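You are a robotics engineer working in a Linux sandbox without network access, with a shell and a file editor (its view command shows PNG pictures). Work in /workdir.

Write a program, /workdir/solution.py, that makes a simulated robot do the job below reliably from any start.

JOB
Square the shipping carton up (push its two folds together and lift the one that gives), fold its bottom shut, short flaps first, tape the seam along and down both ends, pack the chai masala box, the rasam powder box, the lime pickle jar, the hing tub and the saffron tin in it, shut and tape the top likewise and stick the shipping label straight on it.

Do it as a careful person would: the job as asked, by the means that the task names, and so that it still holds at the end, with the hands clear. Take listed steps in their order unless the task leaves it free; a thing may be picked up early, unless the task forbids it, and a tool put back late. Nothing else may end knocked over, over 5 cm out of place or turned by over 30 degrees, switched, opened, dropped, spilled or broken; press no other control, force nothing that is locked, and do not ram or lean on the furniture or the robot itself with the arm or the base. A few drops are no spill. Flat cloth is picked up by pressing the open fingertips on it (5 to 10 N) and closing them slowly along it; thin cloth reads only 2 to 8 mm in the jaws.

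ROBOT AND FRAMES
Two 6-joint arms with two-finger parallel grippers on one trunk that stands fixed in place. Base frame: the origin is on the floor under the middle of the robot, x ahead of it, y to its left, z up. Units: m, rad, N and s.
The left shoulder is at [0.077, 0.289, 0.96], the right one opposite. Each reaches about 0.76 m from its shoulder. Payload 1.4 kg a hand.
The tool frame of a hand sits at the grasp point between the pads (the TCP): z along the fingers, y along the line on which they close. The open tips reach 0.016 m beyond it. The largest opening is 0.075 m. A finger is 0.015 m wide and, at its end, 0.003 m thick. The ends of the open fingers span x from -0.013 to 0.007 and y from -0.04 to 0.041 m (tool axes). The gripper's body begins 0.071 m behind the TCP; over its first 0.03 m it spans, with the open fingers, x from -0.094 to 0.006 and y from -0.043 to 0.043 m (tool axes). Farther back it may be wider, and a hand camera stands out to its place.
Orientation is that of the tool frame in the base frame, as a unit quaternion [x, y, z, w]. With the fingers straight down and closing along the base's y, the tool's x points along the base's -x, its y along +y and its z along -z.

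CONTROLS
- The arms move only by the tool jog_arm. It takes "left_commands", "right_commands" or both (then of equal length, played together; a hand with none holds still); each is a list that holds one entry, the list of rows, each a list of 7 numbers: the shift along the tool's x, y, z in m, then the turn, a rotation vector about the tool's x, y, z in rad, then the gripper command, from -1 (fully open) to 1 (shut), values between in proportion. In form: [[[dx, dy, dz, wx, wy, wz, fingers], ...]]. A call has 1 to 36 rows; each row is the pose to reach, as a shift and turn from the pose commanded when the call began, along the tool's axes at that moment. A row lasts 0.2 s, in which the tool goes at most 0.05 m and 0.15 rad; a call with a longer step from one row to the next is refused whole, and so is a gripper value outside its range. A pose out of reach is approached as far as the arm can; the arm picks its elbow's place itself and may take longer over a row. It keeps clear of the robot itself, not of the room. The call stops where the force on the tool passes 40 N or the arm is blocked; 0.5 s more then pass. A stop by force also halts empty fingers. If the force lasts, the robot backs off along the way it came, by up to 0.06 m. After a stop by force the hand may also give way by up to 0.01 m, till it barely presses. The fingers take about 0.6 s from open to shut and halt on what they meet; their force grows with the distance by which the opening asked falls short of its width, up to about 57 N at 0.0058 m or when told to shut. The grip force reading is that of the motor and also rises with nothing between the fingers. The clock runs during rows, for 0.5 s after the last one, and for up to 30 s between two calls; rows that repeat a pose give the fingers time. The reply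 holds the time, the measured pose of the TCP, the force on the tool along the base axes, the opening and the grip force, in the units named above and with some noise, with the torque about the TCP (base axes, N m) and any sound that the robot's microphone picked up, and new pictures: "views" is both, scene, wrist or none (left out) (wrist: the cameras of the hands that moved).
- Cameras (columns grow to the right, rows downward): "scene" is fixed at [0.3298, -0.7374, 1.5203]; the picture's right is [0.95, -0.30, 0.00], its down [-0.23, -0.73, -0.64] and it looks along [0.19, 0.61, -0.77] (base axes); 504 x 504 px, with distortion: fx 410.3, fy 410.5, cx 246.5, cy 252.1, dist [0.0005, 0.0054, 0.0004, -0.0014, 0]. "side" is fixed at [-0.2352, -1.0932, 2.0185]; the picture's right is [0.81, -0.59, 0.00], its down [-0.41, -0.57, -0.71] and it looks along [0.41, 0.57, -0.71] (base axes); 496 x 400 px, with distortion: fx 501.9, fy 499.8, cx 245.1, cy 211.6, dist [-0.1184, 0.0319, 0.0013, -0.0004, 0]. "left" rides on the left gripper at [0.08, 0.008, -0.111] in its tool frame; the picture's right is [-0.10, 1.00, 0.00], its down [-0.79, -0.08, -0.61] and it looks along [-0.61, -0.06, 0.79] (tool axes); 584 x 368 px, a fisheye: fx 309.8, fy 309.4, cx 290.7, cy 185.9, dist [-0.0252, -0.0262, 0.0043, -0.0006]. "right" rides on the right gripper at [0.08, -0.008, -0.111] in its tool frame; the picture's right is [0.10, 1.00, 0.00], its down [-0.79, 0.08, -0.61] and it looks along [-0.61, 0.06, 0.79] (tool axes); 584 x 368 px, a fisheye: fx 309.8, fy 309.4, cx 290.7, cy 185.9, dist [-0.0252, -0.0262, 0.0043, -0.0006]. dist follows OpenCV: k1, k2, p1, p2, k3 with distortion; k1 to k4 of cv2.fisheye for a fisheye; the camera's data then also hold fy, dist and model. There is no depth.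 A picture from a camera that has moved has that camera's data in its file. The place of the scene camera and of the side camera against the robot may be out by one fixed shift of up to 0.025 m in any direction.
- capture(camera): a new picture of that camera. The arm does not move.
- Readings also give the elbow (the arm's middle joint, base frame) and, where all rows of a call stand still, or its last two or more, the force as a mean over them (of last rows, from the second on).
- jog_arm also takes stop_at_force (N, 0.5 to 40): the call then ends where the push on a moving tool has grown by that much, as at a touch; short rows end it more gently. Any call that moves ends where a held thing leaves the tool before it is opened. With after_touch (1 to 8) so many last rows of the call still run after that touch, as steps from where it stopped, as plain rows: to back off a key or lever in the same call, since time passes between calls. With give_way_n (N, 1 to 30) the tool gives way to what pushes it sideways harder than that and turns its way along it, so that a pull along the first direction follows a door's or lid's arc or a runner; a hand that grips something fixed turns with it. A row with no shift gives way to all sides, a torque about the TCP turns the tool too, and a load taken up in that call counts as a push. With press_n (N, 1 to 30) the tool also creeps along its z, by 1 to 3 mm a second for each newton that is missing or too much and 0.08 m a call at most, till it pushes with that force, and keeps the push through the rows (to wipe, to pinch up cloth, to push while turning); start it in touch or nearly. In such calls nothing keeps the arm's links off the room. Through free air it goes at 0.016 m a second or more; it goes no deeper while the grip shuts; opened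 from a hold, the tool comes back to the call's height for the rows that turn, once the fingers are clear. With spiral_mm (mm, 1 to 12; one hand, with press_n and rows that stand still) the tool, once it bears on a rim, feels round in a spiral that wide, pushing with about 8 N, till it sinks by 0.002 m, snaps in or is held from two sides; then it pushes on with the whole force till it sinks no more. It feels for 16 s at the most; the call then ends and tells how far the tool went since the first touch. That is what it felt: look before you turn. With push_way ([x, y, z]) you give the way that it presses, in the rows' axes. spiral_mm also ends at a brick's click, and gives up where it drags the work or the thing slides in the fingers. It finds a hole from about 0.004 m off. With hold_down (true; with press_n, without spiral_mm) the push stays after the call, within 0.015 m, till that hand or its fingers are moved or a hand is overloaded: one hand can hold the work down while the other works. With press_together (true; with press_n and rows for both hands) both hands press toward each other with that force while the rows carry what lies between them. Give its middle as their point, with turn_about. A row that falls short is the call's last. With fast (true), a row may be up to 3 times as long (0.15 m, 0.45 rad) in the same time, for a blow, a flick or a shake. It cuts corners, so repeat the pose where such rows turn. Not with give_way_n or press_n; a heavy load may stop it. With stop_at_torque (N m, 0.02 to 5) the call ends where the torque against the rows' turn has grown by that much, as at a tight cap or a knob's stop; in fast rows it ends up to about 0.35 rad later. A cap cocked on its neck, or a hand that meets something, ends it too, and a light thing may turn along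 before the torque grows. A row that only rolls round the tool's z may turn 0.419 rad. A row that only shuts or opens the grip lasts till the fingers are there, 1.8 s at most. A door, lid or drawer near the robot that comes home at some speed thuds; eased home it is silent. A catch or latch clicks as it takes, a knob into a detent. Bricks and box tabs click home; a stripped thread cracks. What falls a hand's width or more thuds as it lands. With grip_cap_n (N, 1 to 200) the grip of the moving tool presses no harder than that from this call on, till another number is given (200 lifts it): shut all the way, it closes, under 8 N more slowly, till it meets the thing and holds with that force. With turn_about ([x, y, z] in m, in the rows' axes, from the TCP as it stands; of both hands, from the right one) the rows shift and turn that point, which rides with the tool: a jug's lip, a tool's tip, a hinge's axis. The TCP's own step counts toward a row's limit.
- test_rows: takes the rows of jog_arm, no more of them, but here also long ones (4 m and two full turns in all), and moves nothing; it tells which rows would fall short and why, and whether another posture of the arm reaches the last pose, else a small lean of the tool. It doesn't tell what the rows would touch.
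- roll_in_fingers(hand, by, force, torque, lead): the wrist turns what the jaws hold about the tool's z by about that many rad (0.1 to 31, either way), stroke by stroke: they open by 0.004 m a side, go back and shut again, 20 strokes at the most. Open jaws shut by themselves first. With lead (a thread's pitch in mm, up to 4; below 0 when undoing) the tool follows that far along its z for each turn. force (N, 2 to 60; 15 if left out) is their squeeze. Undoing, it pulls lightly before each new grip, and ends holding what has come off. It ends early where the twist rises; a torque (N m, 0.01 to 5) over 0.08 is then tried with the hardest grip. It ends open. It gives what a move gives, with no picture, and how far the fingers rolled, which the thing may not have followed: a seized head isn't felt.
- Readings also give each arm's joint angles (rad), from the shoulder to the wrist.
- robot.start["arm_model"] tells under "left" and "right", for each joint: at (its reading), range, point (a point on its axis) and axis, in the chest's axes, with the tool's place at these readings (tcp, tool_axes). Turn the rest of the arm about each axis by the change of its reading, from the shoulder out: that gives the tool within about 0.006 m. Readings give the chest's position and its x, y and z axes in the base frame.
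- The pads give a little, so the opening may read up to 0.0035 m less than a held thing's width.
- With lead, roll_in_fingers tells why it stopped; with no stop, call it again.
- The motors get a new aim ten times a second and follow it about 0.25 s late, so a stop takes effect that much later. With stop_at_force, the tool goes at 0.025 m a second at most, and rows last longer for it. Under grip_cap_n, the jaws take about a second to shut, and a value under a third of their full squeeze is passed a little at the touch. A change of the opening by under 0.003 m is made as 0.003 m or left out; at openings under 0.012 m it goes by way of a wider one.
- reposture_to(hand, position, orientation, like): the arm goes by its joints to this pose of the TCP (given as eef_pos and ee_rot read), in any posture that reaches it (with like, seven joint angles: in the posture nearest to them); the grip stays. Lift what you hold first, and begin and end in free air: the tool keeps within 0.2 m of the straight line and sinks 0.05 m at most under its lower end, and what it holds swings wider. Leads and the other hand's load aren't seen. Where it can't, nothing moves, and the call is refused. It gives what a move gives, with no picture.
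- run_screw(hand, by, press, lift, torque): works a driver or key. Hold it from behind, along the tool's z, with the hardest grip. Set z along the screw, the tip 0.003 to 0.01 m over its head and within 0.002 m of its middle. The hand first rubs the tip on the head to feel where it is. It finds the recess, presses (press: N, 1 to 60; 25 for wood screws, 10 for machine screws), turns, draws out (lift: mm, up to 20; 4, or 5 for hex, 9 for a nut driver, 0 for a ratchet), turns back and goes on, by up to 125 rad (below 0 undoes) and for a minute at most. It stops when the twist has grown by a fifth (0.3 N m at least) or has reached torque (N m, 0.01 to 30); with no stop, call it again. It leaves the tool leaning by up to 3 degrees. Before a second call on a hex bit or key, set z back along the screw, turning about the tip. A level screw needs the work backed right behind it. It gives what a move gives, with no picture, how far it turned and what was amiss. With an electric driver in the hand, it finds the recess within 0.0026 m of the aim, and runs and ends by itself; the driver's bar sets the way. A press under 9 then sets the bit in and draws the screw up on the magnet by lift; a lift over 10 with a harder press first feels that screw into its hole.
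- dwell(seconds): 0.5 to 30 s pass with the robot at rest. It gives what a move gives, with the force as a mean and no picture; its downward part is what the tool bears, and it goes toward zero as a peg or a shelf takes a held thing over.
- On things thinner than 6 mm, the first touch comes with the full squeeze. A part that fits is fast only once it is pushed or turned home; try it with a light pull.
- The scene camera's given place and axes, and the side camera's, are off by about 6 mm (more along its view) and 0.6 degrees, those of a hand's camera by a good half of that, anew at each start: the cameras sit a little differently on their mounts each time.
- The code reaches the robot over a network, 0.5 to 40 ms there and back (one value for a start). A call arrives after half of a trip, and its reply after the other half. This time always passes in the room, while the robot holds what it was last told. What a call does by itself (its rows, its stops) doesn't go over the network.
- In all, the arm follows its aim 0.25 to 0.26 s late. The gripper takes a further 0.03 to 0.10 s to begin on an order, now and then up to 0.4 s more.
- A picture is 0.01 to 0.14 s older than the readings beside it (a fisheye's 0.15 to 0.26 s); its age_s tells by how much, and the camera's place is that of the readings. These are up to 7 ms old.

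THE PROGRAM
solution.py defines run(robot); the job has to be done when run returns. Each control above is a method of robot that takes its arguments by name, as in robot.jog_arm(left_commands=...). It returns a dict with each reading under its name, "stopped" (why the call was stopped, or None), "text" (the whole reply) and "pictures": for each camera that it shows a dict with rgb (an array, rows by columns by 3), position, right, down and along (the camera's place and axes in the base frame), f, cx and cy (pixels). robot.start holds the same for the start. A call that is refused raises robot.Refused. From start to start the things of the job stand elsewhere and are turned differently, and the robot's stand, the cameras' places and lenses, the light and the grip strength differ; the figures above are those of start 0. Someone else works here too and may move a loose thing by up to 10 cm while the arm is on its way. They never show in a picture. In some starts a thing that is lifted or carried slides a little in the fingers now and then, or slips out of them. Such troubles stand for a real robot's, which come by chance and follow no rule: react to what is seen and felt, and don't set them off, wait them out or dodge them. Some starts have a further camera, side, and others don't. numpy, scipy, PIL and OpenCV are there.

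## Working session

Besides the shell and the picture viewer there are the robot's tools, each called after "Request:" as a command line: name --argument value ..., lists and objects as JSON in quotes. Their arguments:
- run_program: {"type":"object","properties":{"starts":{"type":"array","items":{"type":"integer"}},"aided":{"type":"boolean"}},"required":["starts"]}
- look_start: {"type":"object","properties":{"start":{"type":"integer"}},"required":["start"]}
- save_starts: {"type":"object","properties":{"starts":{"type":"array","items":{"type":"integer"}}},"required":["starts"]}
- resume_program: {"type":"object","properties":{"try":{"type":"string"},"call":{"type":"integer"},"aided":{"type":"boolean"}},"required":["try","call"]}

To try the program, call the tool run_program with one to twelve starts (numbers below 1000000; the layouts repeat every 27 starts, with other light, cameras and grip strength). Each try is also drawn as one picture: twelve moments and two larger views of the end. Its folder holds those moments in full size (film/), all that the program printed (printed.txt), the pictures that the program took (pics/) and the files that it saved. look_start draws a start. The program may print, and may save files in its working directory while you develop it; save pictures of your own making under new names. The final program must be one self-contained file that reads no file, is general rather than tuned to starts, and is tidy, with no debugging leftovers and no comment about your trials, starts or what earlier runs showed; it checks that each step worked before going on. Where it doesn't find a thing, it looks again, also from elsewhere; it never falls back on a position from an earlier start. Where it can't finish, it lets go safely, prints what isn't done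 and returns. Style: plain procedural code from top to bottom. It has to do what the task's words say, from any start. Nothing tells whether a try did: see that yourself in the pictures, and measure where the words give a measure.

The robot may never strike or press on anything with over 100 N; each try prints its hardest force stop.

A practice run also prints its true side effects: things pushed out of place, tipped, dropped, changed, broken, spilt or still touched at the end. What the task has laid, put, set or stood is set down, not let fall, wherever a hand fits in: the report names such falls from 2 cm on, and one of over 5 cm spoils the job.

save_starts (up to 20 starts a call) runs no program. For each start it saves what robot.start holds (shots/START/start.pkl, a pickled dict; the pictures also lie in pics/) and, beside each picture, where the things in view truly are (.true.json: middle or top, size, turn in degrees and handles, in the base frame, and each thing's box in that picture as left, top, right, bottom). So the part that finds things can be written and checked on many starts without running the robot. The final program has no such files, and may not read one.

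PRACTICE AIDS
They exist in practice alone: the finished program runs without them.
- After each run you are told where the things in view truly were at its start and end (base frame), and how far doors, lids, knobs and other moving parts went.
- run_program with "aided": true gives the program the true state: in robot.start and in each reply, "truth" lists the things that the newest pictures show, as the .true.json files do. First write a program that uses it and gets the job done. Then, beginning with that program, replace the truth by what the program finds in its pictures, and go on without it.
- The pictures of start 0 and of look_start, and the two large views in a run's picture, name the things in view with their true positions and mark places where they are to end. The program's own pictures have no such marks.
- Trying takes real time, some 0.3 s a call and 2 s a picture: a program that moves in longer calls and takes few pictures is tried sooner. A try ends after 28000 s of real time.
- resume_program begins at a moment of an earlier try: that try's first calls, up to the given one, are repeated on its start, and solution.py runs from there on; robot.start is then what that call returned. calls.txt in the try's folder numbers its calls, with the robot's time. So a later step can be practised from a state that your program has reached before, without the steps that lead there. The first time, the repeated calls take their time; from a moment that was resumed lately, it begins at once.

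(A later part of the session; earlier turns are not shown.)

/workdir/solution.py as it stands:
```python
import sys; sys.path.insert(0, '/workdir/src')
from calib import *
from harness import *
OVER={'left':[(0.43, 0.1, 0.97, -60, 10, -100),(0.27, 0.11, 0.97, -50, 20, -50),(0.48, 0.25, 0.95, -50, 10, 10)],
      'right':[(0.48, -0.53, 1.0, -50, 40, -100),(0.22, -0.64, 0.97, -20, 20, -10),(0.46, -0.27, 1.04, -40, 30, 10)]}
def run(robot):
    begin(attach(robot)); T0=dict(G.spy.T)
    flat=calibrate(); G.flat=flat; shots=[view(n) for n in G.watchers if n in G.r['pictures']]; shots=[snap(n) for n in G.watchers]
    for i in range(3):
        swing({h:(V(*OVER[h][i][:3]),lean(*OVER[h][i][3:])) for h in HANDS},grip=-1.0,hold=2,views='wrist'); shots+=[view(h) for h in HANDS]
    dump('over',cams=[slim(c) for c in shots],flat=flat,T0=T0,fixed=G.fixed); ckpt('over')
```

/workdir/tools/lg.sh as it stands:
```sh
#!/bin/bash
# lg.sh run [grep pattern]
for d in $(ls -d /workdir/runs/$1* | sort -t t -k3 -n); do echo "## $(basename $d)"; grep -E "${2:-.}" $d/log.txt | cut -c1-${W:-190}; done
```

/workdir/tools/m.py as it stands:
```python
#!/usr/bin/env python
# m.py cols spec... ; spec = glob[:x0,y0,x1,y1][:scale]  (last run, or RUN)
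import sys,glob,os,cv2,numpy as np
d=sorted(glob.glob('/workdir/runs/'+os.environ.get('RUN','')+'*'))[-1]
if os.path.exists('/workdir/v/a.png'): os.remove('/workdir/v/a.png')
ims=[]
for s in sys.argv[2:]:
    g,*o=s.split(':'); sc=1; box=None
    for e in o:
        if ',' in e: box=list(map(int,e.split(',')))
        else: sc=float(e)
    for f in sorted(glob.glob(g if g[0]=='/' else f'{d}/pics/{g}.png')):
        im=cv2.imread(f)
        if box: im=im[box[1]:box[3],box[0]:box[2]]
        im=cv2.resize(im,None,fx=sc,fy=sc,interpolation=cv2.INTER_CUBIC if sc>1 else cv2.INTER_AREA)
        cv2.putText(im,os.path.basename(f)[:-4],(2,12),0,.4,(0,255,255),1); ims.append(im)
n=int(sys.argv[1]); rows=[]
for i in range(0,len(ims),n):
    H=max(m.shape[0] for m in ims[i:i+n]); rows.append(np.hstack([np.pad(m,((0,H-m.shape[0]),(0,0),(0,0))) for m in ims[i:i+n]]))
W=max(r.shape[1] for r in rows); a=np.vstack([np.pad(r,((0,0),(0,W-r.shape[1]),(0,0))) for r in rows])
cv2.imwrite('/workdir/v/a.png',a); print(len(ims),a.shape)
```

```bash
cd /workdir; python3 tools/build.py; (LAST=3 timeout 550 python3 tools/dry.py $(seq 0 13) > v/d1.txt 2>&1 &  LAST=3 timeout 550 python3 tools/dry.py $(seq 14 26) > v/d2.txt 2>&1; wait); cat v/d1.txt v/d2.txt | cut -c1-260
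```

```text
0 [ 0.47 -0.2 ] [ 0.443 -0.14 ] 221s | 1:bend_open/r m0.11, 3:fold_short/r m0.01, 3:leave_flap/l m0.09
         in the way ['lime pickle jar']
         !! route right 0.004 [np.float64(0.117), np.float64(0.021)]
1 [ 0.47 -0.27] [ 0.44 -0.14] 246s | 1:look/r m-0.18, 1:crack/r gun-8, 1:bend_open/r m-0.22, 3:fold_short/r m0.01, 3:leave_flap/l m0.10
         in the way ['hing tub', 'lime pickle jar', 'chai masala box']
         in the way ['lime pickle jar', 'chai masala box']
         in the way ['chai masala box']
         !! route right 0.004 [np.float64(0.117), np.float64(0.021)]
2 [ 0.47 -0.2 ] [ 0.445 -0.14 ] 220s | 1:bend_open/r m0.11, 3:fold_short/r m0.00, 3:leave_flap/l m0.09
         in the way ['chai masala box']
         !! route right 0.003 [np.float64(0.117), np.float64(0.021)]
3 [ 0.47 -0.25] [ 0.44 -0.14] 238s | 1:look/r m-0.05, 1:bend_open/r m-0.08, 3:fold_short/r m0.01, 3:leave_flap/l m0.10
         in the way ['saffron tin', 'chai masala box']
         in the way ['chai masala box']
         !! route right 0.004 [np.float64(0.117), np.float64(0.021)]
4 [ 0.47 -0.2 ] [ 0.44 -0.14] 243s | 1:bend_open/r m0.11, 3:fold_short/r m0.01, 3:leave_flap/l m0.10
         in the way ['lime pickle jar', 'rasam powder box']
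         in the way ['rasam powder box']
         in the way ['rasam powder box']
         !! route right 0.004 [np.float64(0.117), np.float64(0.021)]
5 [ 0.47 -0.2 ] [ 0.44 -0.14] 234s | 1:bend_open/r m0.11, 3:fold_short/r m0.01, 3:leave_flap/l m0.10
         in the way ['chai masala box']
         in the way ['hing tub', 'rasam powder box']
         in the way ['rasam powder box']
         !! route right 0.004 [np.float64(0.117), np.float64(0.021)]
6 [ 0.47 -0.2 ] [ 0.447 -0.14 ] 221s | 1:bend_open/r m0.11, 3:fold_short/r m0.00, 3:pinch_flap/l m0.03, 3:leave_flap/l m0.09
         in the way ['rasam powder box']
         !! route right 0.003 [np.float64(0.117), np.float64(0.021)]
7 [ 0.47 -0.27] [ 0.44 -0.14] 222s | 1:look/r m-0.18, 1:crack/r gun-8, 1:bend_open/r m-0.22, 3:fold_short/r m0.01, 3:leave_flap/l m0.10
         in the way ['chai masala box']
         !! route right 0.004 [np.float64(0.117), np.float64(0.021)]
8 [ 0.47 -0.2 ] [ 0.44 -0.14] 220s | 1:bend_open/r m0.11, 3:fold_short/r m0.01, 3:leave_flap/l m0.10
         in the way ['chai masala box']
         !! route right 0.004 [np.float64(0.117), np.float64(0.021)]
9 [ 0.47 -0.23] [ 0.44 -0.14] 232s | 1:look/r m0.03, 1:bend_open/r m0.01, 3:fold_short/r m0.01, 3:leave_flap/l m0.10
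         in the way ['lime pickle jar', 'chai masala box']
         in the way ['chai masala box']
         !! route right 0.004 [np.float64(0.117), np.float64(0.021)]
10 [ 0.47 -0.27] [ 0.44 -0.18] 222s | 1:look/r m-0.18, 1:crack/r gun-8, 1:bend_open/r m-0.22, 3:look/r m0.08, 3:fold_short/r m-0.11, 3:pinch_flap/l m0.00, 3:fold_long/r m0.06
         in the way ['chai masala box']
         !! route right 0.003 [np.float64(0.117), np.float64(0.021)]
11 [ 0.47 -0.28] [ 0.44 -0.17] 235s | 1:look/r m-0.27, 1:crack/r gun-12, 1:bend_open/r m-0.32, 3:fold_short/r m-0.08, 3:pinch_flap/l m0.09, 3:fold_long/r m0.10
         in the way ['lime pickle jar', 'rasam powder box']
         in the way ['rasam powder box']
         !! route right 0.003 [np.float64(0.117), np.float64(0.021)]
12 [ 0.47 -0.2 ] [ 0.44 -0.14] 249s | 1:bend_open/r m0.11, 3:fold_short/r m0.01, 3:leave_flap/l m0.10
         in the way ['lime pickle jar']
         in the way ['hing tub']
         !! route right 0.004 [np.float64(0.117), np.float64(0.021)]
13 [ 0.47 -0.2 ] [ 0.44 -0.14] 251s | 1:bend_open/r m0.11, 3:fold_short/r m0.01, 3:leave_flap/l m0.10
         in the way ['lime pickle jar', 'rasam powder box']
         in the way ['rasam powder box']
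         !! route right 0.004 [np.float64(0.117), np.float64(0.021)]
14 [ 0.47 -0.2 ] [ 0.44 -0.14] 209s | 1:bend_open/r m0.11, 3:fold_short/r m0.01, 3:leave_flap/l m0.10
         !! route right 0.004 [np.float64(0.117), np.float64(0.021)]
15 [ 0.47 -0.2 ] [ 0.44 -0.14] 232s | 1:bend_open/r m0.11, 3:fold_short/r m0.01, 3:leave_flap/l m0.10
         in the way ['chai masala box']
         in the way ['rasam powder box']
         !! route right 0.004 [np.float64(0.117), np.float64(0.021)]
16 [ 0.47 -0.23] [ 0.44 -0.14] 221s | 1:look/r m0.03, 1:bend_open/r m0.01, 3:fold_short/r m0.01, 3:leave_flap/l m0.10
         in the way ['lime pickle jar']
         !! route right 0.004 [np.float64(0.117), np.float64(0.021)]
17 [ 0.47 -0.22] [ 0.44 -0.14] 221s | 1:look/r m0.07, 1:bend_open/r m0.04, 3:fold_short/r m0.01, 3:leave_flap/l m0.10
         in the way ['lime pickle jar']
         !! route right 0.004 [np.float64(0.117), np.float64(0.021)]
18 [ 0.47 -0.2 ] [ 0.44 -0.14] 243s | 1:bend_open/r m0.11, 3:fold_short/r m0.01, 3:leave_flap/l m0.10
         in the way ['lime pickle jar', 'rasam powder box']
         in the way ['rasam powder box']
         in the way ['rasam powder box']
         !! route right 0.004 [np.float64(0.117), np.float64(0.021)]
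19 [ 0.47 -0.2 ] [ 0.44 -0.14] 243s | 1:bend_open/r m0.11, 3:fold_short/r m0.01, 3:leave_flap/l m0.10
         in the way ['lime pickle jar', 'chai masala box']
         in the way ['chai masala box']
         in the way ['chai masala box']
         !! route right 0.004 [np.float64(0.117), np.float64(0.021)]
20 [ 0.47 -0.2 ] [ 0.44 -0.14] 232s | 1:bend_open/r m0.11, 3:fold_short/r m0.01, 3:leave_flap/l m0.10
         in the way ['lime pickle jar', 'rasam powder box']
         in the way ['rasam powder box']
         !! route right 0.004 [np.float64(0.117), np.float64(0.021)]
21 [ 0.47 -0.2 ] [ 0.44 -0.14] 221s | 1:bend_open/l hing tub-14, 1:bend_open/r m0.11, 3:fold_short/r m0.01, 3:leave_flap/l m0.10
         in the way ['lime pickle jar']
         !! route right 0.004 [np.float64(0.117), np.float64(0.021)]
22 [ 0.47 -0.2 ] [ 0.44 -0.14] 221s | 1:bend_open/r m0.11, 3:fold_short/r m0.01, 3:leave_flap/l m0.10
         in the way ['lime pickle jar']
         !! route right 0.004 [np.float64(0.117), np.float64(0.021)]
23 [ 0.47 -0.27] [ 0.44 -0.14] 248s | 1:look/r m-0.18, 1:crack/r gun-8, 1:bend_open/r m-0.22, 3:fold_short/r m0.01, 3:leave_flap/l m0.10
         in the way ['lime pickle jar', 'rasam powder box']
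         in the way ['rasam powder box']
         in the way ['saffron tin']
         !! route right 0.004 [np.float64(0.117), np.float64(0.021)]
24 [ 0.47 -0.2 ] [ 0.44 -0.14] 222s | 0:put/l m0.02, 1:bend_open/r m0.11, 3:fold_short/r m0.01, 3:leave_flap/l m0.10
         in the way ['hing tub']
         !! route right 0.004 [np.float64(0.117), np.float64(0.021)]
25 [ 0.47 -0.2 ] [ 0.44 -0.14] 244s | 1:align/r gun-1, 1:bend_open/r m0.11, 3:fold_short/r m0.01, 3:leave_flap/l m0.10
         in the way ['hing tub', 'chai masala box', 'rasam powder box']
         in the way ['chai masala box', 'rasam powder box']
         in the way ['rasam powder box']
         !! route right 0.004 [np.float64(0.117), np.float64(0.021)]
26 [ 0.47 -0.2 ] [ 0.44 -0.14] 233s | 1:bend_open/r m0.11, 3:fold_short/r m0.01, 3:leave_flap/l m0.10
         in the way ['hing tub', 'chai masala box']
         in the way ['chai masala box']
         !! route right 0.004 [np.float64(0.117), np.float64(0.021)]
```

```bash
cd /workdir; python3 tools/build.py 'last=2,watch=(1,2)'
```

```text
(no output)
```

Request:
run_program --starts '[0,5]' --aided true

```text
start 0: the program ran to its end; ended at 182 s after 102 calls; force stops 0; side effects: none; picture: runs/080_start0/film.png
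truly, at the start (base frame, m): chai masala box middle [0.561, 0.283, 0.777], turned 122.0 degrees; shipping carton inside top [0.483, -0.155, 0.828], turned -90.0 degrees; rasam powder box middle [0.375, 0.162, 0.777], turned 132.0 degrees; lime pickle jar middle [0.527, 0.02, 0.775], turned 150.0 degrees; hing tub middle [0.449, 0.174, 0.771], turned 6.0 degrees; saffron tin middle [0.573, 0.16, 0.758], turned -131.0 degrees; shipping label middle [0.653, 0.09, 0.815], turned -90.0 degrees; shipping carton left bottom flap middle [0.438, -0.12, 0.749], turned to 0.0 degrees (shut 90.0, open 0.0); shipping carton front bottom flap middle [0.434, -0.155, 0.742], turned to 0.0 degrees (shut 90.0, open 0.0); shipping carton left wall middle [0.528, -0.12, 0.749], turned to 2.0 degrees (shut 90.0, open 0.0); shipping carton back bottom flap middle [0.434, -0.325, 0.752], turned to 0.0 degrees (shut 90.0, open 0.0); shipping carton right bottom flap middle [0.438, -0.36, 0.745], turned to -0.0 degrees (shut 90.0, open 0.0); label feeder middle [0.679, 0.09, 0.777], turned -90.0 degrees; shipping carton left top flap middle [0.618, -0.12, 0.749], turned to 0.0 degrees (shut 90.0, open 0.0); shipping carton back wall middle [0.528, -0.325, 0.752], turned to 178.0 degrees (shut 90.0, open 0.0); shipping carton front top flap middle [0.622, -0.155, 0.742], turned to 0.0 degrees (shut 90.0, open 0.0)
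truly, at the end (base frame, m): shipping carton middle [0.428, -0.152, 0.876], turned -92.0 degrees; chai masala box middle [0.561, 0.283, 0.777], turned 122.0 degrees; shipping carton inside top [0.515, -0.155, 0.921], turned -92.0 degrees; rasam powder box middle [0.375, 0.162, 0.777], turned 132.0 degrees; lime pickle jar middle [0.424, 0.282, 0.775], turned 177.0 degrees; hing tub middle [0.449, 0.174, 0.771], turned 6.0 degrees; saffron tin middle [0.573, 0.16, 0.758], turned -131.0 degrees; shipping label middle [0.653, 0.09, 0.815], turned -90.0 degrees; shipping carton front bottom flap middle [0.428, -0.152, 0.97], turned to 0.3 degrees (shut 90.0, open 0.0); shipping carton right bottom flap middle [0.505, -0.299, 0.966], turned to -0.0 degrees (shut 90.0, open 0.0); shipping carton left bottom flap middle [0.516, -0.056, 0.966], turned to -0.0 degrees (shut 90.0, open 0.0); shipping carton right wall middle [0.506, -0.299, 0.876], turned to 74.6 degrees (shut 90.0, open 0.0); shipping carton left wall middle [0.516, -0.056, 0.876], turned to 74.6 degrees (shut 90.0, open 0.0); shipping carton front top flap middle [0.429, -0.152, 0.783], turned to 1.1 degrees (shut 90.0, open 0.0); shipping carton right top flap middle [0.505, -0.299, 0.787], turned to 0.0 degrees (shut 90.0, open 0.0); shipping carton left top flap middle [0.516, -0.056, 0.787], turned to -0.0 degrees (shut 90.0, open 0.0)
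truly, parts that move: shipping carton left bottom flap turns from 90 (shut) to 0 (open) degrees: 0 at the start, 0 to 0 on the way, -0 at the end; shipping carton front bottom flap turns from 90 (shut) to 0 (open) degrees: 0 at the start, 0 to 0.3 on the way, 0.3 at the end; shipping carton left wall turns from 90 (shut) to 0 (open) degrees: 2 at the start, 2 to 135 on the way, 74.6 at the end; shipping carton back bottom flap turns from 90 (shut) to 0 (open) degrees: 0 at the start, -22.5 to 0 on the way, -6.6 at the end; shipping carton right bottom flap turns from 90 (shut) to 0 (open) degrees: -0 at the start, -0 to -0 on the way, -0 at the end; shipping carton left top flap turns from 90 (shut) to 0 (open) degrees: 0 at the start, 0 to 0 on the way, -0 at the end; shipping carton back wall turns from 90 (shut) to 0 (open) degrees: 178 at the start, 45 to 178 on the way, 105.4 at the end; shipping carton front top flap turns from 90 (shut) to 0 (open) degrees: 0 at the start, 0 to 1.2 on the way, 1.1 at the end

start 5: the program ran to its end; ended at 229 s after 146 calls; force stops 2, the hardest at 40 N; side effects: none; picture: runs/080_start5/film.png
truly, at the start (base frame, m): shipping carton middle [0.478, -0.105, 0.742], turned -90.0 degrees; chai masala box middle [0.479, 0.19, 0.777], turned -68.0 degrees; shipping carton inside top [0.433, -0.105, 0.828], turned -90.0 degrees; rasam powder box middle [0.333, 0.112, 0.777], turned 81.0 degrees; lime pickle jar middle [0.588, 0.282, 0.775], turned -138.0 degrees; hing tub middle [0.658, 0.027, 0.771], turned -71.0 degrees; saffron tin middle [0.469, 0.352, 0.758], turned 96.0 degrees; shipping label middle [0.603, 0.14, 0.815], turned -90.0 degrees; shipping carton left bottom flap middle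 [0.388, -0.07, 0.749], turned to 0.0 degrees (shut 90.0, open 0.0); shipping carton front bottom flap middle [0.384, -0.105, 0.742], turned to 0.0 degrees (shut 90.0, open 0.0); shipping carton left wall middle [0.478, -0.07, 0.749], turned to 2.0 degrees (shut 90.0, open 0.0); shipping carton back bottom flap middle [0.384, -0.275, 0.752], turned to 0.0 degrees (shut 90.0, open 0.0); shipping carton right bottom flap middle [0.388, -0.31, 0.745], turned to -0.0 degrees (shut 90.0, open 0.0); shipping carton back wall middle [0.478, -0.275, 0.752], turned to 178.0 degrees (shut 90.0, open 0.0); label feeder middle [0.629, 0.14, 0.777], turned -90.0 degrees; shipping carton left top flap middle [0.568, -0.07, 0.749], turned to 0.0 degrees (shut 90.0, open 0.0)
truly, at the end (base frame, m): shipping carton middle [0.42, -0.147, 0.876], turned -91.0 degrees; chai masala box middle [0.456, 0.239, 0.777], turned -99.0 degrees; shipping carton inside top [0.506, -0.149, 0.921], turned -91.0 degrees; rasam powder box middle [0.352, 0.298, 0.777], turned 89.0 degrees; lime pickle jar middle [0.588, 0.282, 0.775], turned -138.0 degrees; hing tub middle [0.658, 0.027, 0.771], turned -71.0 degrees; saffron tin middle [0.469, 0.352, 0.758], turned 96.0 degrees; shipping label middle [0.603, 0.14, 0.815], turned -90.0 degrees; shipping carton front bottom flap middle [0.42, -0.147, 0.97], turned to 0.2 degrees (shut 90.0, open 0.0); shipping carton right bottom flap middle [0.497, -0.299, 0.966], turned to -0.0 degrees (shut 90.0, open 0.0); shipping carton left bottom flap middle [0.505, -0.055, 0.966], turned to -0.0 degrees (shut 90.0, open 0.0); shipping carton right wall middle [0.498, -0.299, 0.876], turned to 70.7 degrees (shut 90.0, open 0.0); shipping carton left wall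 middle [0.505, -0.056, 0.876], turned to 70.7 degrees (shut 90.0, open 0.0); shipping carton right top flap middle [0.497, -0.299, 0.787], turned to 0.0 degrees (shut 90.0, open 0.0); shipping carton front top flap middle [0.42, -0.147, 0.783], turned to 0.9 degrees (shut 90.0, open 0.0); shipping carton left top flap middle [0.505, -0.055, 0.787], turned to -0.1 degrees (shut 90.0, open 0.0)
truly, parts that move: shipping carton left bottom flap turns from 90 (shut) to 0 (open) degrees: 0 at the start, 0 to 0 on the way, -0 at the end; shipping carton front bottom flap turns from 90 (shut) to 0 (open) degrees: 0 at the start, 0 to 0.2 on the way, 0.2 at the end; shipping carton left wall turns from 90 (shut) to 0 (open) degrees: 2 at the start, 2 to 135 on the way, 70.7 at the end; shipping carton back bottom flap turns from 90 (shut) to 0 (open) degrees: 0 at the start, -25.5 to 0 on the way, -6 at the end; shipping carton right bottom flap turns from 90 (shut) to 0 (open) degrees: -0 at the start, -0 to -0 on the way, -0 at the end; shipping carton back wall turns from 90 (shut) to 0 (open) degrees: 178 at the start, 45 to 178 on the way, 109.2 at the end; shipping carton left top flap turns from 90 (shut) to 0 (open) degrees: 0 at the start, -0.1 to 0 on the way, -0.1 at the end; shipping carton right wall turns from 90 (shut) to 0 (open) degrees: 2 at the start, 2 to 135 on the way, 70.7 at the end
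```

```bash
cd /workdir; ls runs | tail -3; tools/lg.sh 080
```

```text
079_start9
080_start0
080_start5
## 080_start0
[0 0s] == 0 clearing the table
[10 34s] calibrated [ 0.5265 -0.2411  0.0084] 0.8261 [9, 9] {'left': 42.9, 'right': 43.0}
[10 34s] frame off [-2. -1.] 0.5
[24 50s]    found gun [ 0.5391 -0.5758  0.1858] 0.96 0.85
[24 50s]      err gun [1. 1.] 0 tilt 0
[24 50s]    found hing tub [0.4492 0.1704 0.    ] 1 0.79
[24 50s]      err hing tub [ 5. -2.]  tilt 0
[24 50s]    found saffron tin [0.5742 0.155  0.    ] 1 0.83
[24 50s]      err saffron tin [ 6. -4.]  tilt 0
[24 50s]    found lime pickle jar [0.5258 0.0163 0.    ] 0.98 0.69
[24 50s]      err lime pickle jar [ 2. -3.]  tilt 0
[24 50s]    found chai masala box [0.5602 0.2794 2.1911] 0.87 0.6
[24 50s]      err chai masala box [ 5. -3.] 3 tilt 0
[24 50s]    found rasam powder box [0.3748 0.1587 2.3247] 0.98 0.76
[24 50s]      err rasam powder box [ 5. -1.] 1 tilt 0
[24 50s]    found label [0.6516 0.0864 0.0131] 0.86 0.71
[24 50s]      err label [ 3. -4.] 0 tilt 0
[24 50s]    places [ 0.47 -0.2 ] [ 0.443 -0.14 ] [ 0.46   -0.59    0.5934] (np.float64(0.33800000000000013), np.float64(0.35600000000000004), np.float64(-0.8419999999999999))
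[29 57s]    gun at hover [-0.001  0.001 -0.008] 0.9458 0.8454
[29 57s]      err gun [-0.  2.] 0 tilt 0
[33 63s]    gripped gun 0.0219 57.1
[40 72s]      err gun [ 1. -1.] 1 tilt 0
[40 72s]    in the way ['lime pickle jar']
[46 77s]    found lime pickle jar [0.5239 0.0161 0.    ] 0.99 0.76
[46 77s]      err lime pickle jar [ 1. -3.]  tilt 0
[51 83s]    gripped lime pickle jar 0.0516 0.052
[57 93s]    put lime pickle jar 0.0516 [ 1. -2.  3.]
[59 95s] == ckpt 1 call 59
[59 95s] == 1 squaring the carton up
[60 101s]      ~  [0.528, -0.155, 0.742] yaw -90.0 tilt 0
[64 101s]    flat [ 0.524 -0.241] 1 0.97/1.00 err [-2. -0.] 1
[64 101s]    drag [ 0.524 -0.241  0.023] 0.025 -0.1 {'left': [array([12., 10.]), array([12., 10.])], 'right': [array([12., 30.]), array([12., 10.])]}
[65 106s]      ~ leftW=2 [0.528, -0.155, 0.742] yaw -90.0 tilt 0
[70 112s]      ~ leftW=2 [0.489, -0.123, 0.742] yaw -92.0 tilt 0
[70 112s]    dragged [  9. -17.   1.] [3. 1. 3.]
[76 118s]    flat [ 0.484 -0.209] -1 0.98/0.99 err [-0.  0.] 0
[81 128s]      ~ leftW=2 [0.489, -0.116, 0.742] yaw -92.0 tilt 0
[82 132s]      ~ leftW=16 [0.488, -0.116, 0.742] yaw -92.0 tilt 0
[82 132s]    crack 29 0.397 0.001 0.041
[83 136s]      ~ leftW=69 [0.486, -0.134, 0.743] yaw -93.0 tilt 1
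[83 136s]    75 0.338 [-1. 16.  3.] [ 0.  5. -3.]
[84 142s]      ~ leftW=135 [0.5, -0.116, 0.857] yaw -81.0 tilt 57
[84 142s]    150 0.171 [  6.  15. -17.] [  5. -14.  -5.]
[86 148s]      ~ leftW=84 [0.48, -0.135, 0.742] yaw -90.0 tilt 0
[87 149s]      ~ leftW=82 [0.48, -0.135, 0.742] yaw -90.0 tilt 0
[92 154s]    lying [ 0.479 -0.148] [ 0. -7.] 0.99/0.97 err [0. 1.] | leftW=82 [0.48, -0.135, 0.742] yaw -90.0 tilt 0
[92 154s] == ckpt 2 call 92
[92 154s] == 2 standing it up
[95 166s]      ~ backB=-22 leftW=78 [0.476, -0.128, 0.75] yaw -91.0 tilt 6
[95 166s]    pinch 0.0041 16.7
[96 169s]      ~ backB=-12 leftW=75 [0.289, -0.148, 0.81] yaw -92.0 tilt 32
[97 176s]      ~ backB=-7 leftW=75 [0.425, -0.152, 0.876] yaw -92.0 tilt 90
[98 182s]      ~ leftW=75 [0.428, -0.152, 0.876] yaw -92.0 tilt 90
[102 182s]    box [ 0.509 -0.179] -2 skew=-15 1.00/0.98 err [ 0. -1.] 0 | backB=-7 leftW=75
[102 182s] == ckpt 3 call 102
## 080_start5
[0 0s] == 0 clearing the table
[10 34s] calibrated [ 0.4789 -0.1859  0.004 ] 1.189 [9, 9] {'left': 45.6, 'right': 45.0}
[10 34s] frame off [1. 4.] 0.2
[24 50s]    found gun [ 0.4896 -0.5205  0.1883] 0.94 0.7
[24 50s]      err gun [0. 1.] 1 tilt 0
[24 50s]    found hing tub [0.6616 0.026  0.    ] 0.96 0.69
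[24 50s]      err hing tub [ 3. -6.]  tilt 0
[24 50s]    found saffron tin [0.474  0.3515 0.    ] 0.98 0.7
[24 50s]      err saffron tin [ 6. -5.]  tilt 0
[24 50s]    found lime pickle jar [0.5934 0.2826 0.    ] 0.98 0.76
[24 50s]      err lime pickle jar [ 6. -4.]  tilt 0
[24 50s]    found chai masala box [0.4839 0.1913 1.9335] 0.91 0.51
[24 50s]      err chai masala box [ 5. -3.] -1 tilt 0
[24 50s]    found rasam powder box [0.3369 0.1141 1.4131] 1 0.84
[24 50s]      err rasam powder box [ 4. -1.] 0 tilt 0
[24 50s]    found label [ 0.6082  0.1405 -0.013 ] 0.78 0.65
[24 50s]      err label [ 6. -4.] -1 tilt 0
[24 50s]    places [ 0.47 -0.2 ] [ 0.44 -0.14] [ 0.46   -0.59    0.5934] (np.float64(0.2920000000000001), np.float64(0.4080000000000001), np.float64(-0.7839999999999998))
[29 56s]    gun at hover [ 0.001  0.001 -0.012] 0.9746 0.8058
[29 56s]      err gun [1. 2.] 0 tilt 0
[33 61s]    gripped gun 0.0219 58.6
[40 71s]      err gun [ 3. -1.] 0 tilt 0
[40 71s]    in the way ['chai masala box']
[46 76s]    found chai masala box [0.4805 0.1909 1.9674] 0.97 0.7
[46 76s]      err chai masala box [ 2. -3.] 0 tilt 0
[51 83s]    gripped chai masala box 0.0548 0.056
[57 90s]    put chai masala box 0.0548 [-1. -0.  5.]
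[59 92s] == ckpt 1 call 59
[59 92s] == 1 squaring the carton up
[60 97s]      ~ leftW=2 [0.478, -0.105, 0.742] yaw -90.0 tilt 0
[64 97s]    flat [ 0.478 -0.184] 0 0.98/1.00 err [-1.  2.] 0
[64 97s]    drag [ 0.478 -0.184  0.008] 0.025 0 {'left': [array([12., 20.]), array([12., 10.])], 'right': [array([12., 10.]), array([12., 20.])]}
[64 97s]    in the way ['rasam powder box']
[70 102s]    found rasam powder box [0.3369 0.114  1.4219] 0.99 0.79
[70 102s]      err rasam powder box [ 4. -2.] 0 tilt 0
[75 108s]    gripped rasam powder box 0.0548 0.056
[82 116s]    put rasam powder box 0.0548 [-3.  0.  0.]
[89 128s]      ~ leftW=2 [0.478, -0.094, 0.742] yaw -90.0 tilt 0
[90 130s]      ~ leftW=2 [0.477, -0.097, 0.742] yaw -91.0 tilt 0
[90 130s]    dragged [ 3. 11.  0.] [ 6. 22.  3.]
[91 132s]      ~ leftW=2 [0.477, -0.098, 0.742] yaw -91.0 tilt 0
[96 136s]    flat [ 0.476 -0.177] 0 0.98/1.00 err [-1.  2.] 0
[96 136s]    drag [ 0.476 -0.177 -0.005] 0.025 0 {'left': [array([12., 20.]), array([12., 10.])], 'right': [array([12., 10.]), array([12., 20.])]}
[101 146s]    >> stopped in row 4 (left hand): the force on the tool passed its limit at 40 N (the readings are from after the stop); the commanded pose is now the measured one
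[102 147s]      ~ leftW=2 [0.477, -0.104, 0.742] yaw -91.0 tilt 0
[102 147s]    dragged [5. 6. 1.] [-2. 18.  3.]
[108 154s]    flat [ 0.475 -0.184] -1 0.98/1.00 err [-1.  1.] 0
[108 154s]    drag [ 0.475 -0.184 -0.014] 0.025 0 {'left': [array([12., 20.]), array([12., 10.])], 'right': [array([12., 10.]), array([12., 20.])]}
[113 163s]    >> stopped in row 4 (left hand): the force on the tool passed its limit at 40 N (the readings are from after the stop); the commanded pose is now the measured one
[114 164s]      ~ leftW=2 [0.476, -0.11, 0.742] yaw -91.0 tilt 0
[114 164s]    dragged [5. 1. 0.] [-2. 12.  3.]
[120 170s]    flat [ 0.475 -0.189] -1 0.98/1.00 err [-0.  2.] 0
[125 180s]      ~ leftW=2 [0.476, -0.106, 0.742] yaw -91.0 tilt 0
[126 184s]      ~ leftW=16 [0.475, -0.107, 0.742] yaw -92.0 tilt 0
[126 184s]    crack 29 0.399 0.003 0.041
[127 188s]      ~ leftW=73 [0.477, -0.131, 0.745] yaw -92.0 tilt 2
[127 188s]    75 0.326 [-1.  4.  5.] [-2.  4. -2.]
[128 194s]      ~ leftW=135 [0.48, -0.094, 0.855] yaw -82.0 tilt 63
[128 194s]    150 0.17 [  1.  12. -13.] [ -0. -13.  -6.]
[130 200s]      ~ leftW=84 [0.47, -0.119, 0.742] yaw -88.0 tilt 0
[131 201s]      ~ leftW=81 [0.47, -0.119, 0.742] yaw -89.0 tilt 0
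[136 205s]    lying [ 0.472 -0.127] [ 1. -8.] 0.99/0.98 err [1. 1.] | leftW=81 [0.47, -0.119, 0.742] yaw -89.0 tilt 0
[136 205s] == ckpt 2 call 136
[136 205s] == 2 standing it up
[139 214s]      ~ backB=-26 leftW=77 [0.466, -0.112, 0.748] yaw -90.0 tilt 5
[139 214s]    pinch 0.0027 59.1
[140 216s]      ~ backB=-13 leftW=71 [0.275, -0.145, 0.807] yaw -91.0 tilt 31
[141 223s]      ~ backB=-6 leftW=71 [0.36, -0.147, 0.873] yaw -91.0 tilt 77
[142 228s]      ~ leftW=71 [0.42, -0.147, 0.876] yaw -91.0 tilt 90
[146 228s]    box [ 0.503 -0.173] -1 skew=-19 0.99/0.98 err [1. 1.] -1 | backB=-6 leftW=71
[146 228s] == ckpt 3 call 146
```

```bash
cd /workdir; sed -n 84,116p runs/080_start5/calls.txt | cut -c1-200; ls runs/080_start5/pics | tail -70 | tr '\n' ' '; ls -la --time-style=full-iso runs/080_start5 | head -30
```

```text
84 118.7 s jog_arm
85 123.7 s jog_arm
86 124.7 s jog_arm
87 125.6 s jog_arm
88 126.6 s jog_arm
89 128.3 s jog_arm
90 130.0 s jog_arm
91 131.9 s jog_arm
92 136.2 s jog_arm
93 136.2 s capture
94 136.2 s capture
95 136.3 s capture
96 136.3 s capture
97 141.6 s jog_arm
98 142.6 s jog_arm
99 143.5 s jog_arm
100 144.5 s jog_arm
101 145.7 s jog_arm
102 147.3 s jog_arm
103 149.3 s jog_arm
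104 153.5 s jog_arm
105 153.5 s capture
106 153.6 s capture
107 153.6 s capture
108 153.6 s capture
109 158.5 s jog_arm
110 159.4 s jog_arm
111 160.4 s jog_arm
112 161.3 s jog_arm
113 162.6 s jog_arm
114 164.1 s jog_arm
115 166.1 s jog_arm
116 170.3 s jog_arm
123_scene.json 123_scene.png 124_scene.json 124_scene.png 125_scene.json 125_scene.png 126_scene.json 126_scene.png 127_scene.json 127_scene.png 128_scene.json 128_scene.png 129_left.json 129_left.png 130_right.json 130_right.png 131_scene.json 131_scene.png 132_side.json 132_side.png 133_scene.json 133_scene.png 134_scene.json 134_scene.png 135_scene.json 135_scene.png 136_scene.json 136_scene.png 137_scene.json 137_scene.png 138_scene.json 138_scene.png 139_scene.json 139_scene.png 140_scene.json 140_scene.png 142_scene.json 142_scene.png 143_scene.json 143_scene.png 144_scene.json 144_scene.png 145_left.json 145_left.png 146_right.json 146_right.png 147_scene.json 147_scene.png 148_side.json 148_side.png 149_scene.json 149_scene.png 150_scene.json 150_scene.png 151_scene.json 151_scene.png 152_scene.json 152_scene.png 153_scene.json 153_scene.png 154_scene.json 154_scene.png 155_left.json 155_left.png 156_right.json 156_right.png 157_scene.json 157_scene.png 158_side.json 158_side.png total 8072
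drwxr-xr-x  4 agent agent    4096 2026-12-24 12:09:00.886082432 +0000 .
drwxr-xr-x 96 agent agent    4096 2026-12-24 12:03:47.342069208 +0000 ..
-rw-r--r--  1 agent agent    2743 1970-01-01 00:00:00.000000000 +0000 calls.txt
-rw-r--r--  1 agent agent   57501 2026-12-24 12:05:35.621433905 +0000 ck_1.pkl
-rw-r--r--  1 agent agent  754250 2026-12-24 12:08:15.404716241 +0000 ck_2.pkl
-rw-r--r--  1 agent agent  760924 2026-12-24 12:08:42.784947985 +0000 ck_3.pkl
-rw-r--r--  1 agent agent 2653374 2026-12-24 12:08:42.783808694 +0000 d_box_146.pkl
-rw-r--r--  1 agent agent 2652972 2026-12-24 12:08:15.402080514 +0000 d_lying_136.pkl
drwxr-xr-x  2 agent agent    4096 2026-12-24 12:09:00.810082429 +0000 film
-rw-r--r--  1 agent agent 1229363 1970-01-01 00:00:00.000000000 +0000 film.png
-rw-r--r--  1 agent agent    4634 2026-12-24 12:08:42.784947985 +0000 log.txt
drwxr-xr-x  2 agent agent   12288 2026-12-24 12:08:42.547755835 +0000 pics
-rw-r--r--  1 agent agent       0 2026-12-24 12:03:47.700428204 +0000 printed.txt
-rw-r--r--  1 agent agent  102911 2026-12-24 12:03:47.348834473 +0000 solution.py
```

View /workdir/runs/080_start5/film.png

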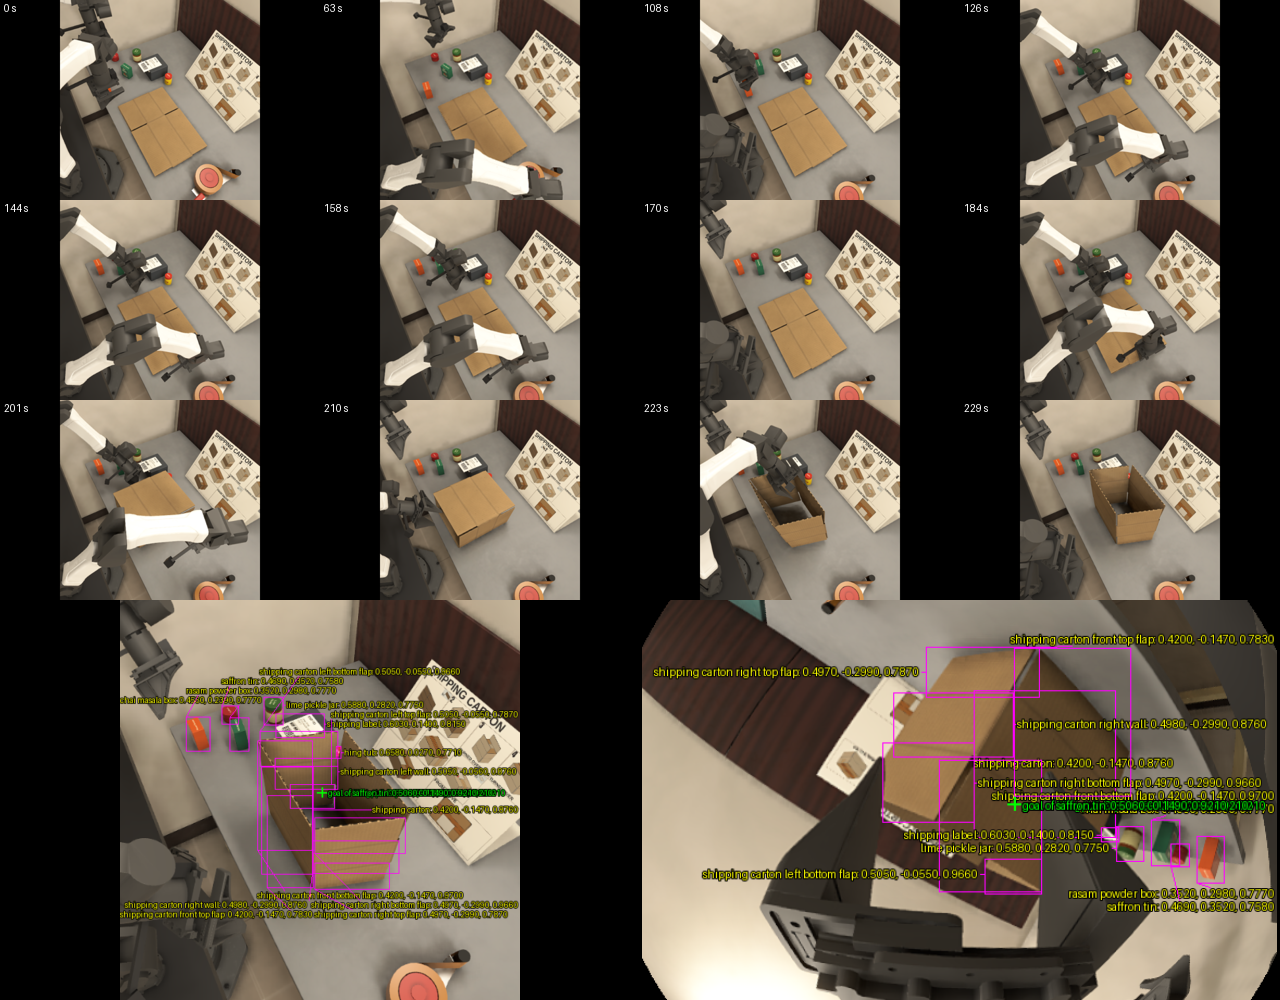

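```bash
cd /workdir; ls runs/080_start5/pics/*.png | xargs -n1 basename | sed -n 88,125p | tr '\n' ' '; cat runs/080_start5/pics/106_scene.json | head -c 600
```

```text
120_side.png 121_scene.png 122_scene.png 123_scene.png 124_scene.png 125_scene.png 126_scene.png 127_scene.png 128_scene.png 129_left.png 130_right.png 131_scene.png 132_side.png 133_scene.png 134_scene.png 135_scene.png 136_scene.png 137_scene.png 138_scene.png 139_scene.png 140_scene.png 142_scene.png 143_scene.png 144_scene.png 145_left.png 146_right.png 147_scene.png 148_side.png 149_scene.png 150_scene.png 151_scene.png 152_scene.png 153_scene.png 154_scene.png 155_left.png 156_right.png 157_scene.png 158_side.png cat: runs/080_start5/pics/106_scene.json: No such file or directory
```

```bash
cd /workdir; RUN=080_start5 python3 tools/m.py 4 '09[7-9]_scene:100,100,330,330:1.4' '10[0-2]_scene:100,100,330,330:1.4' '11[0-5]_scene:100,100,330,330:1.4'
```

```text
12 (966, 1288, 3)
```

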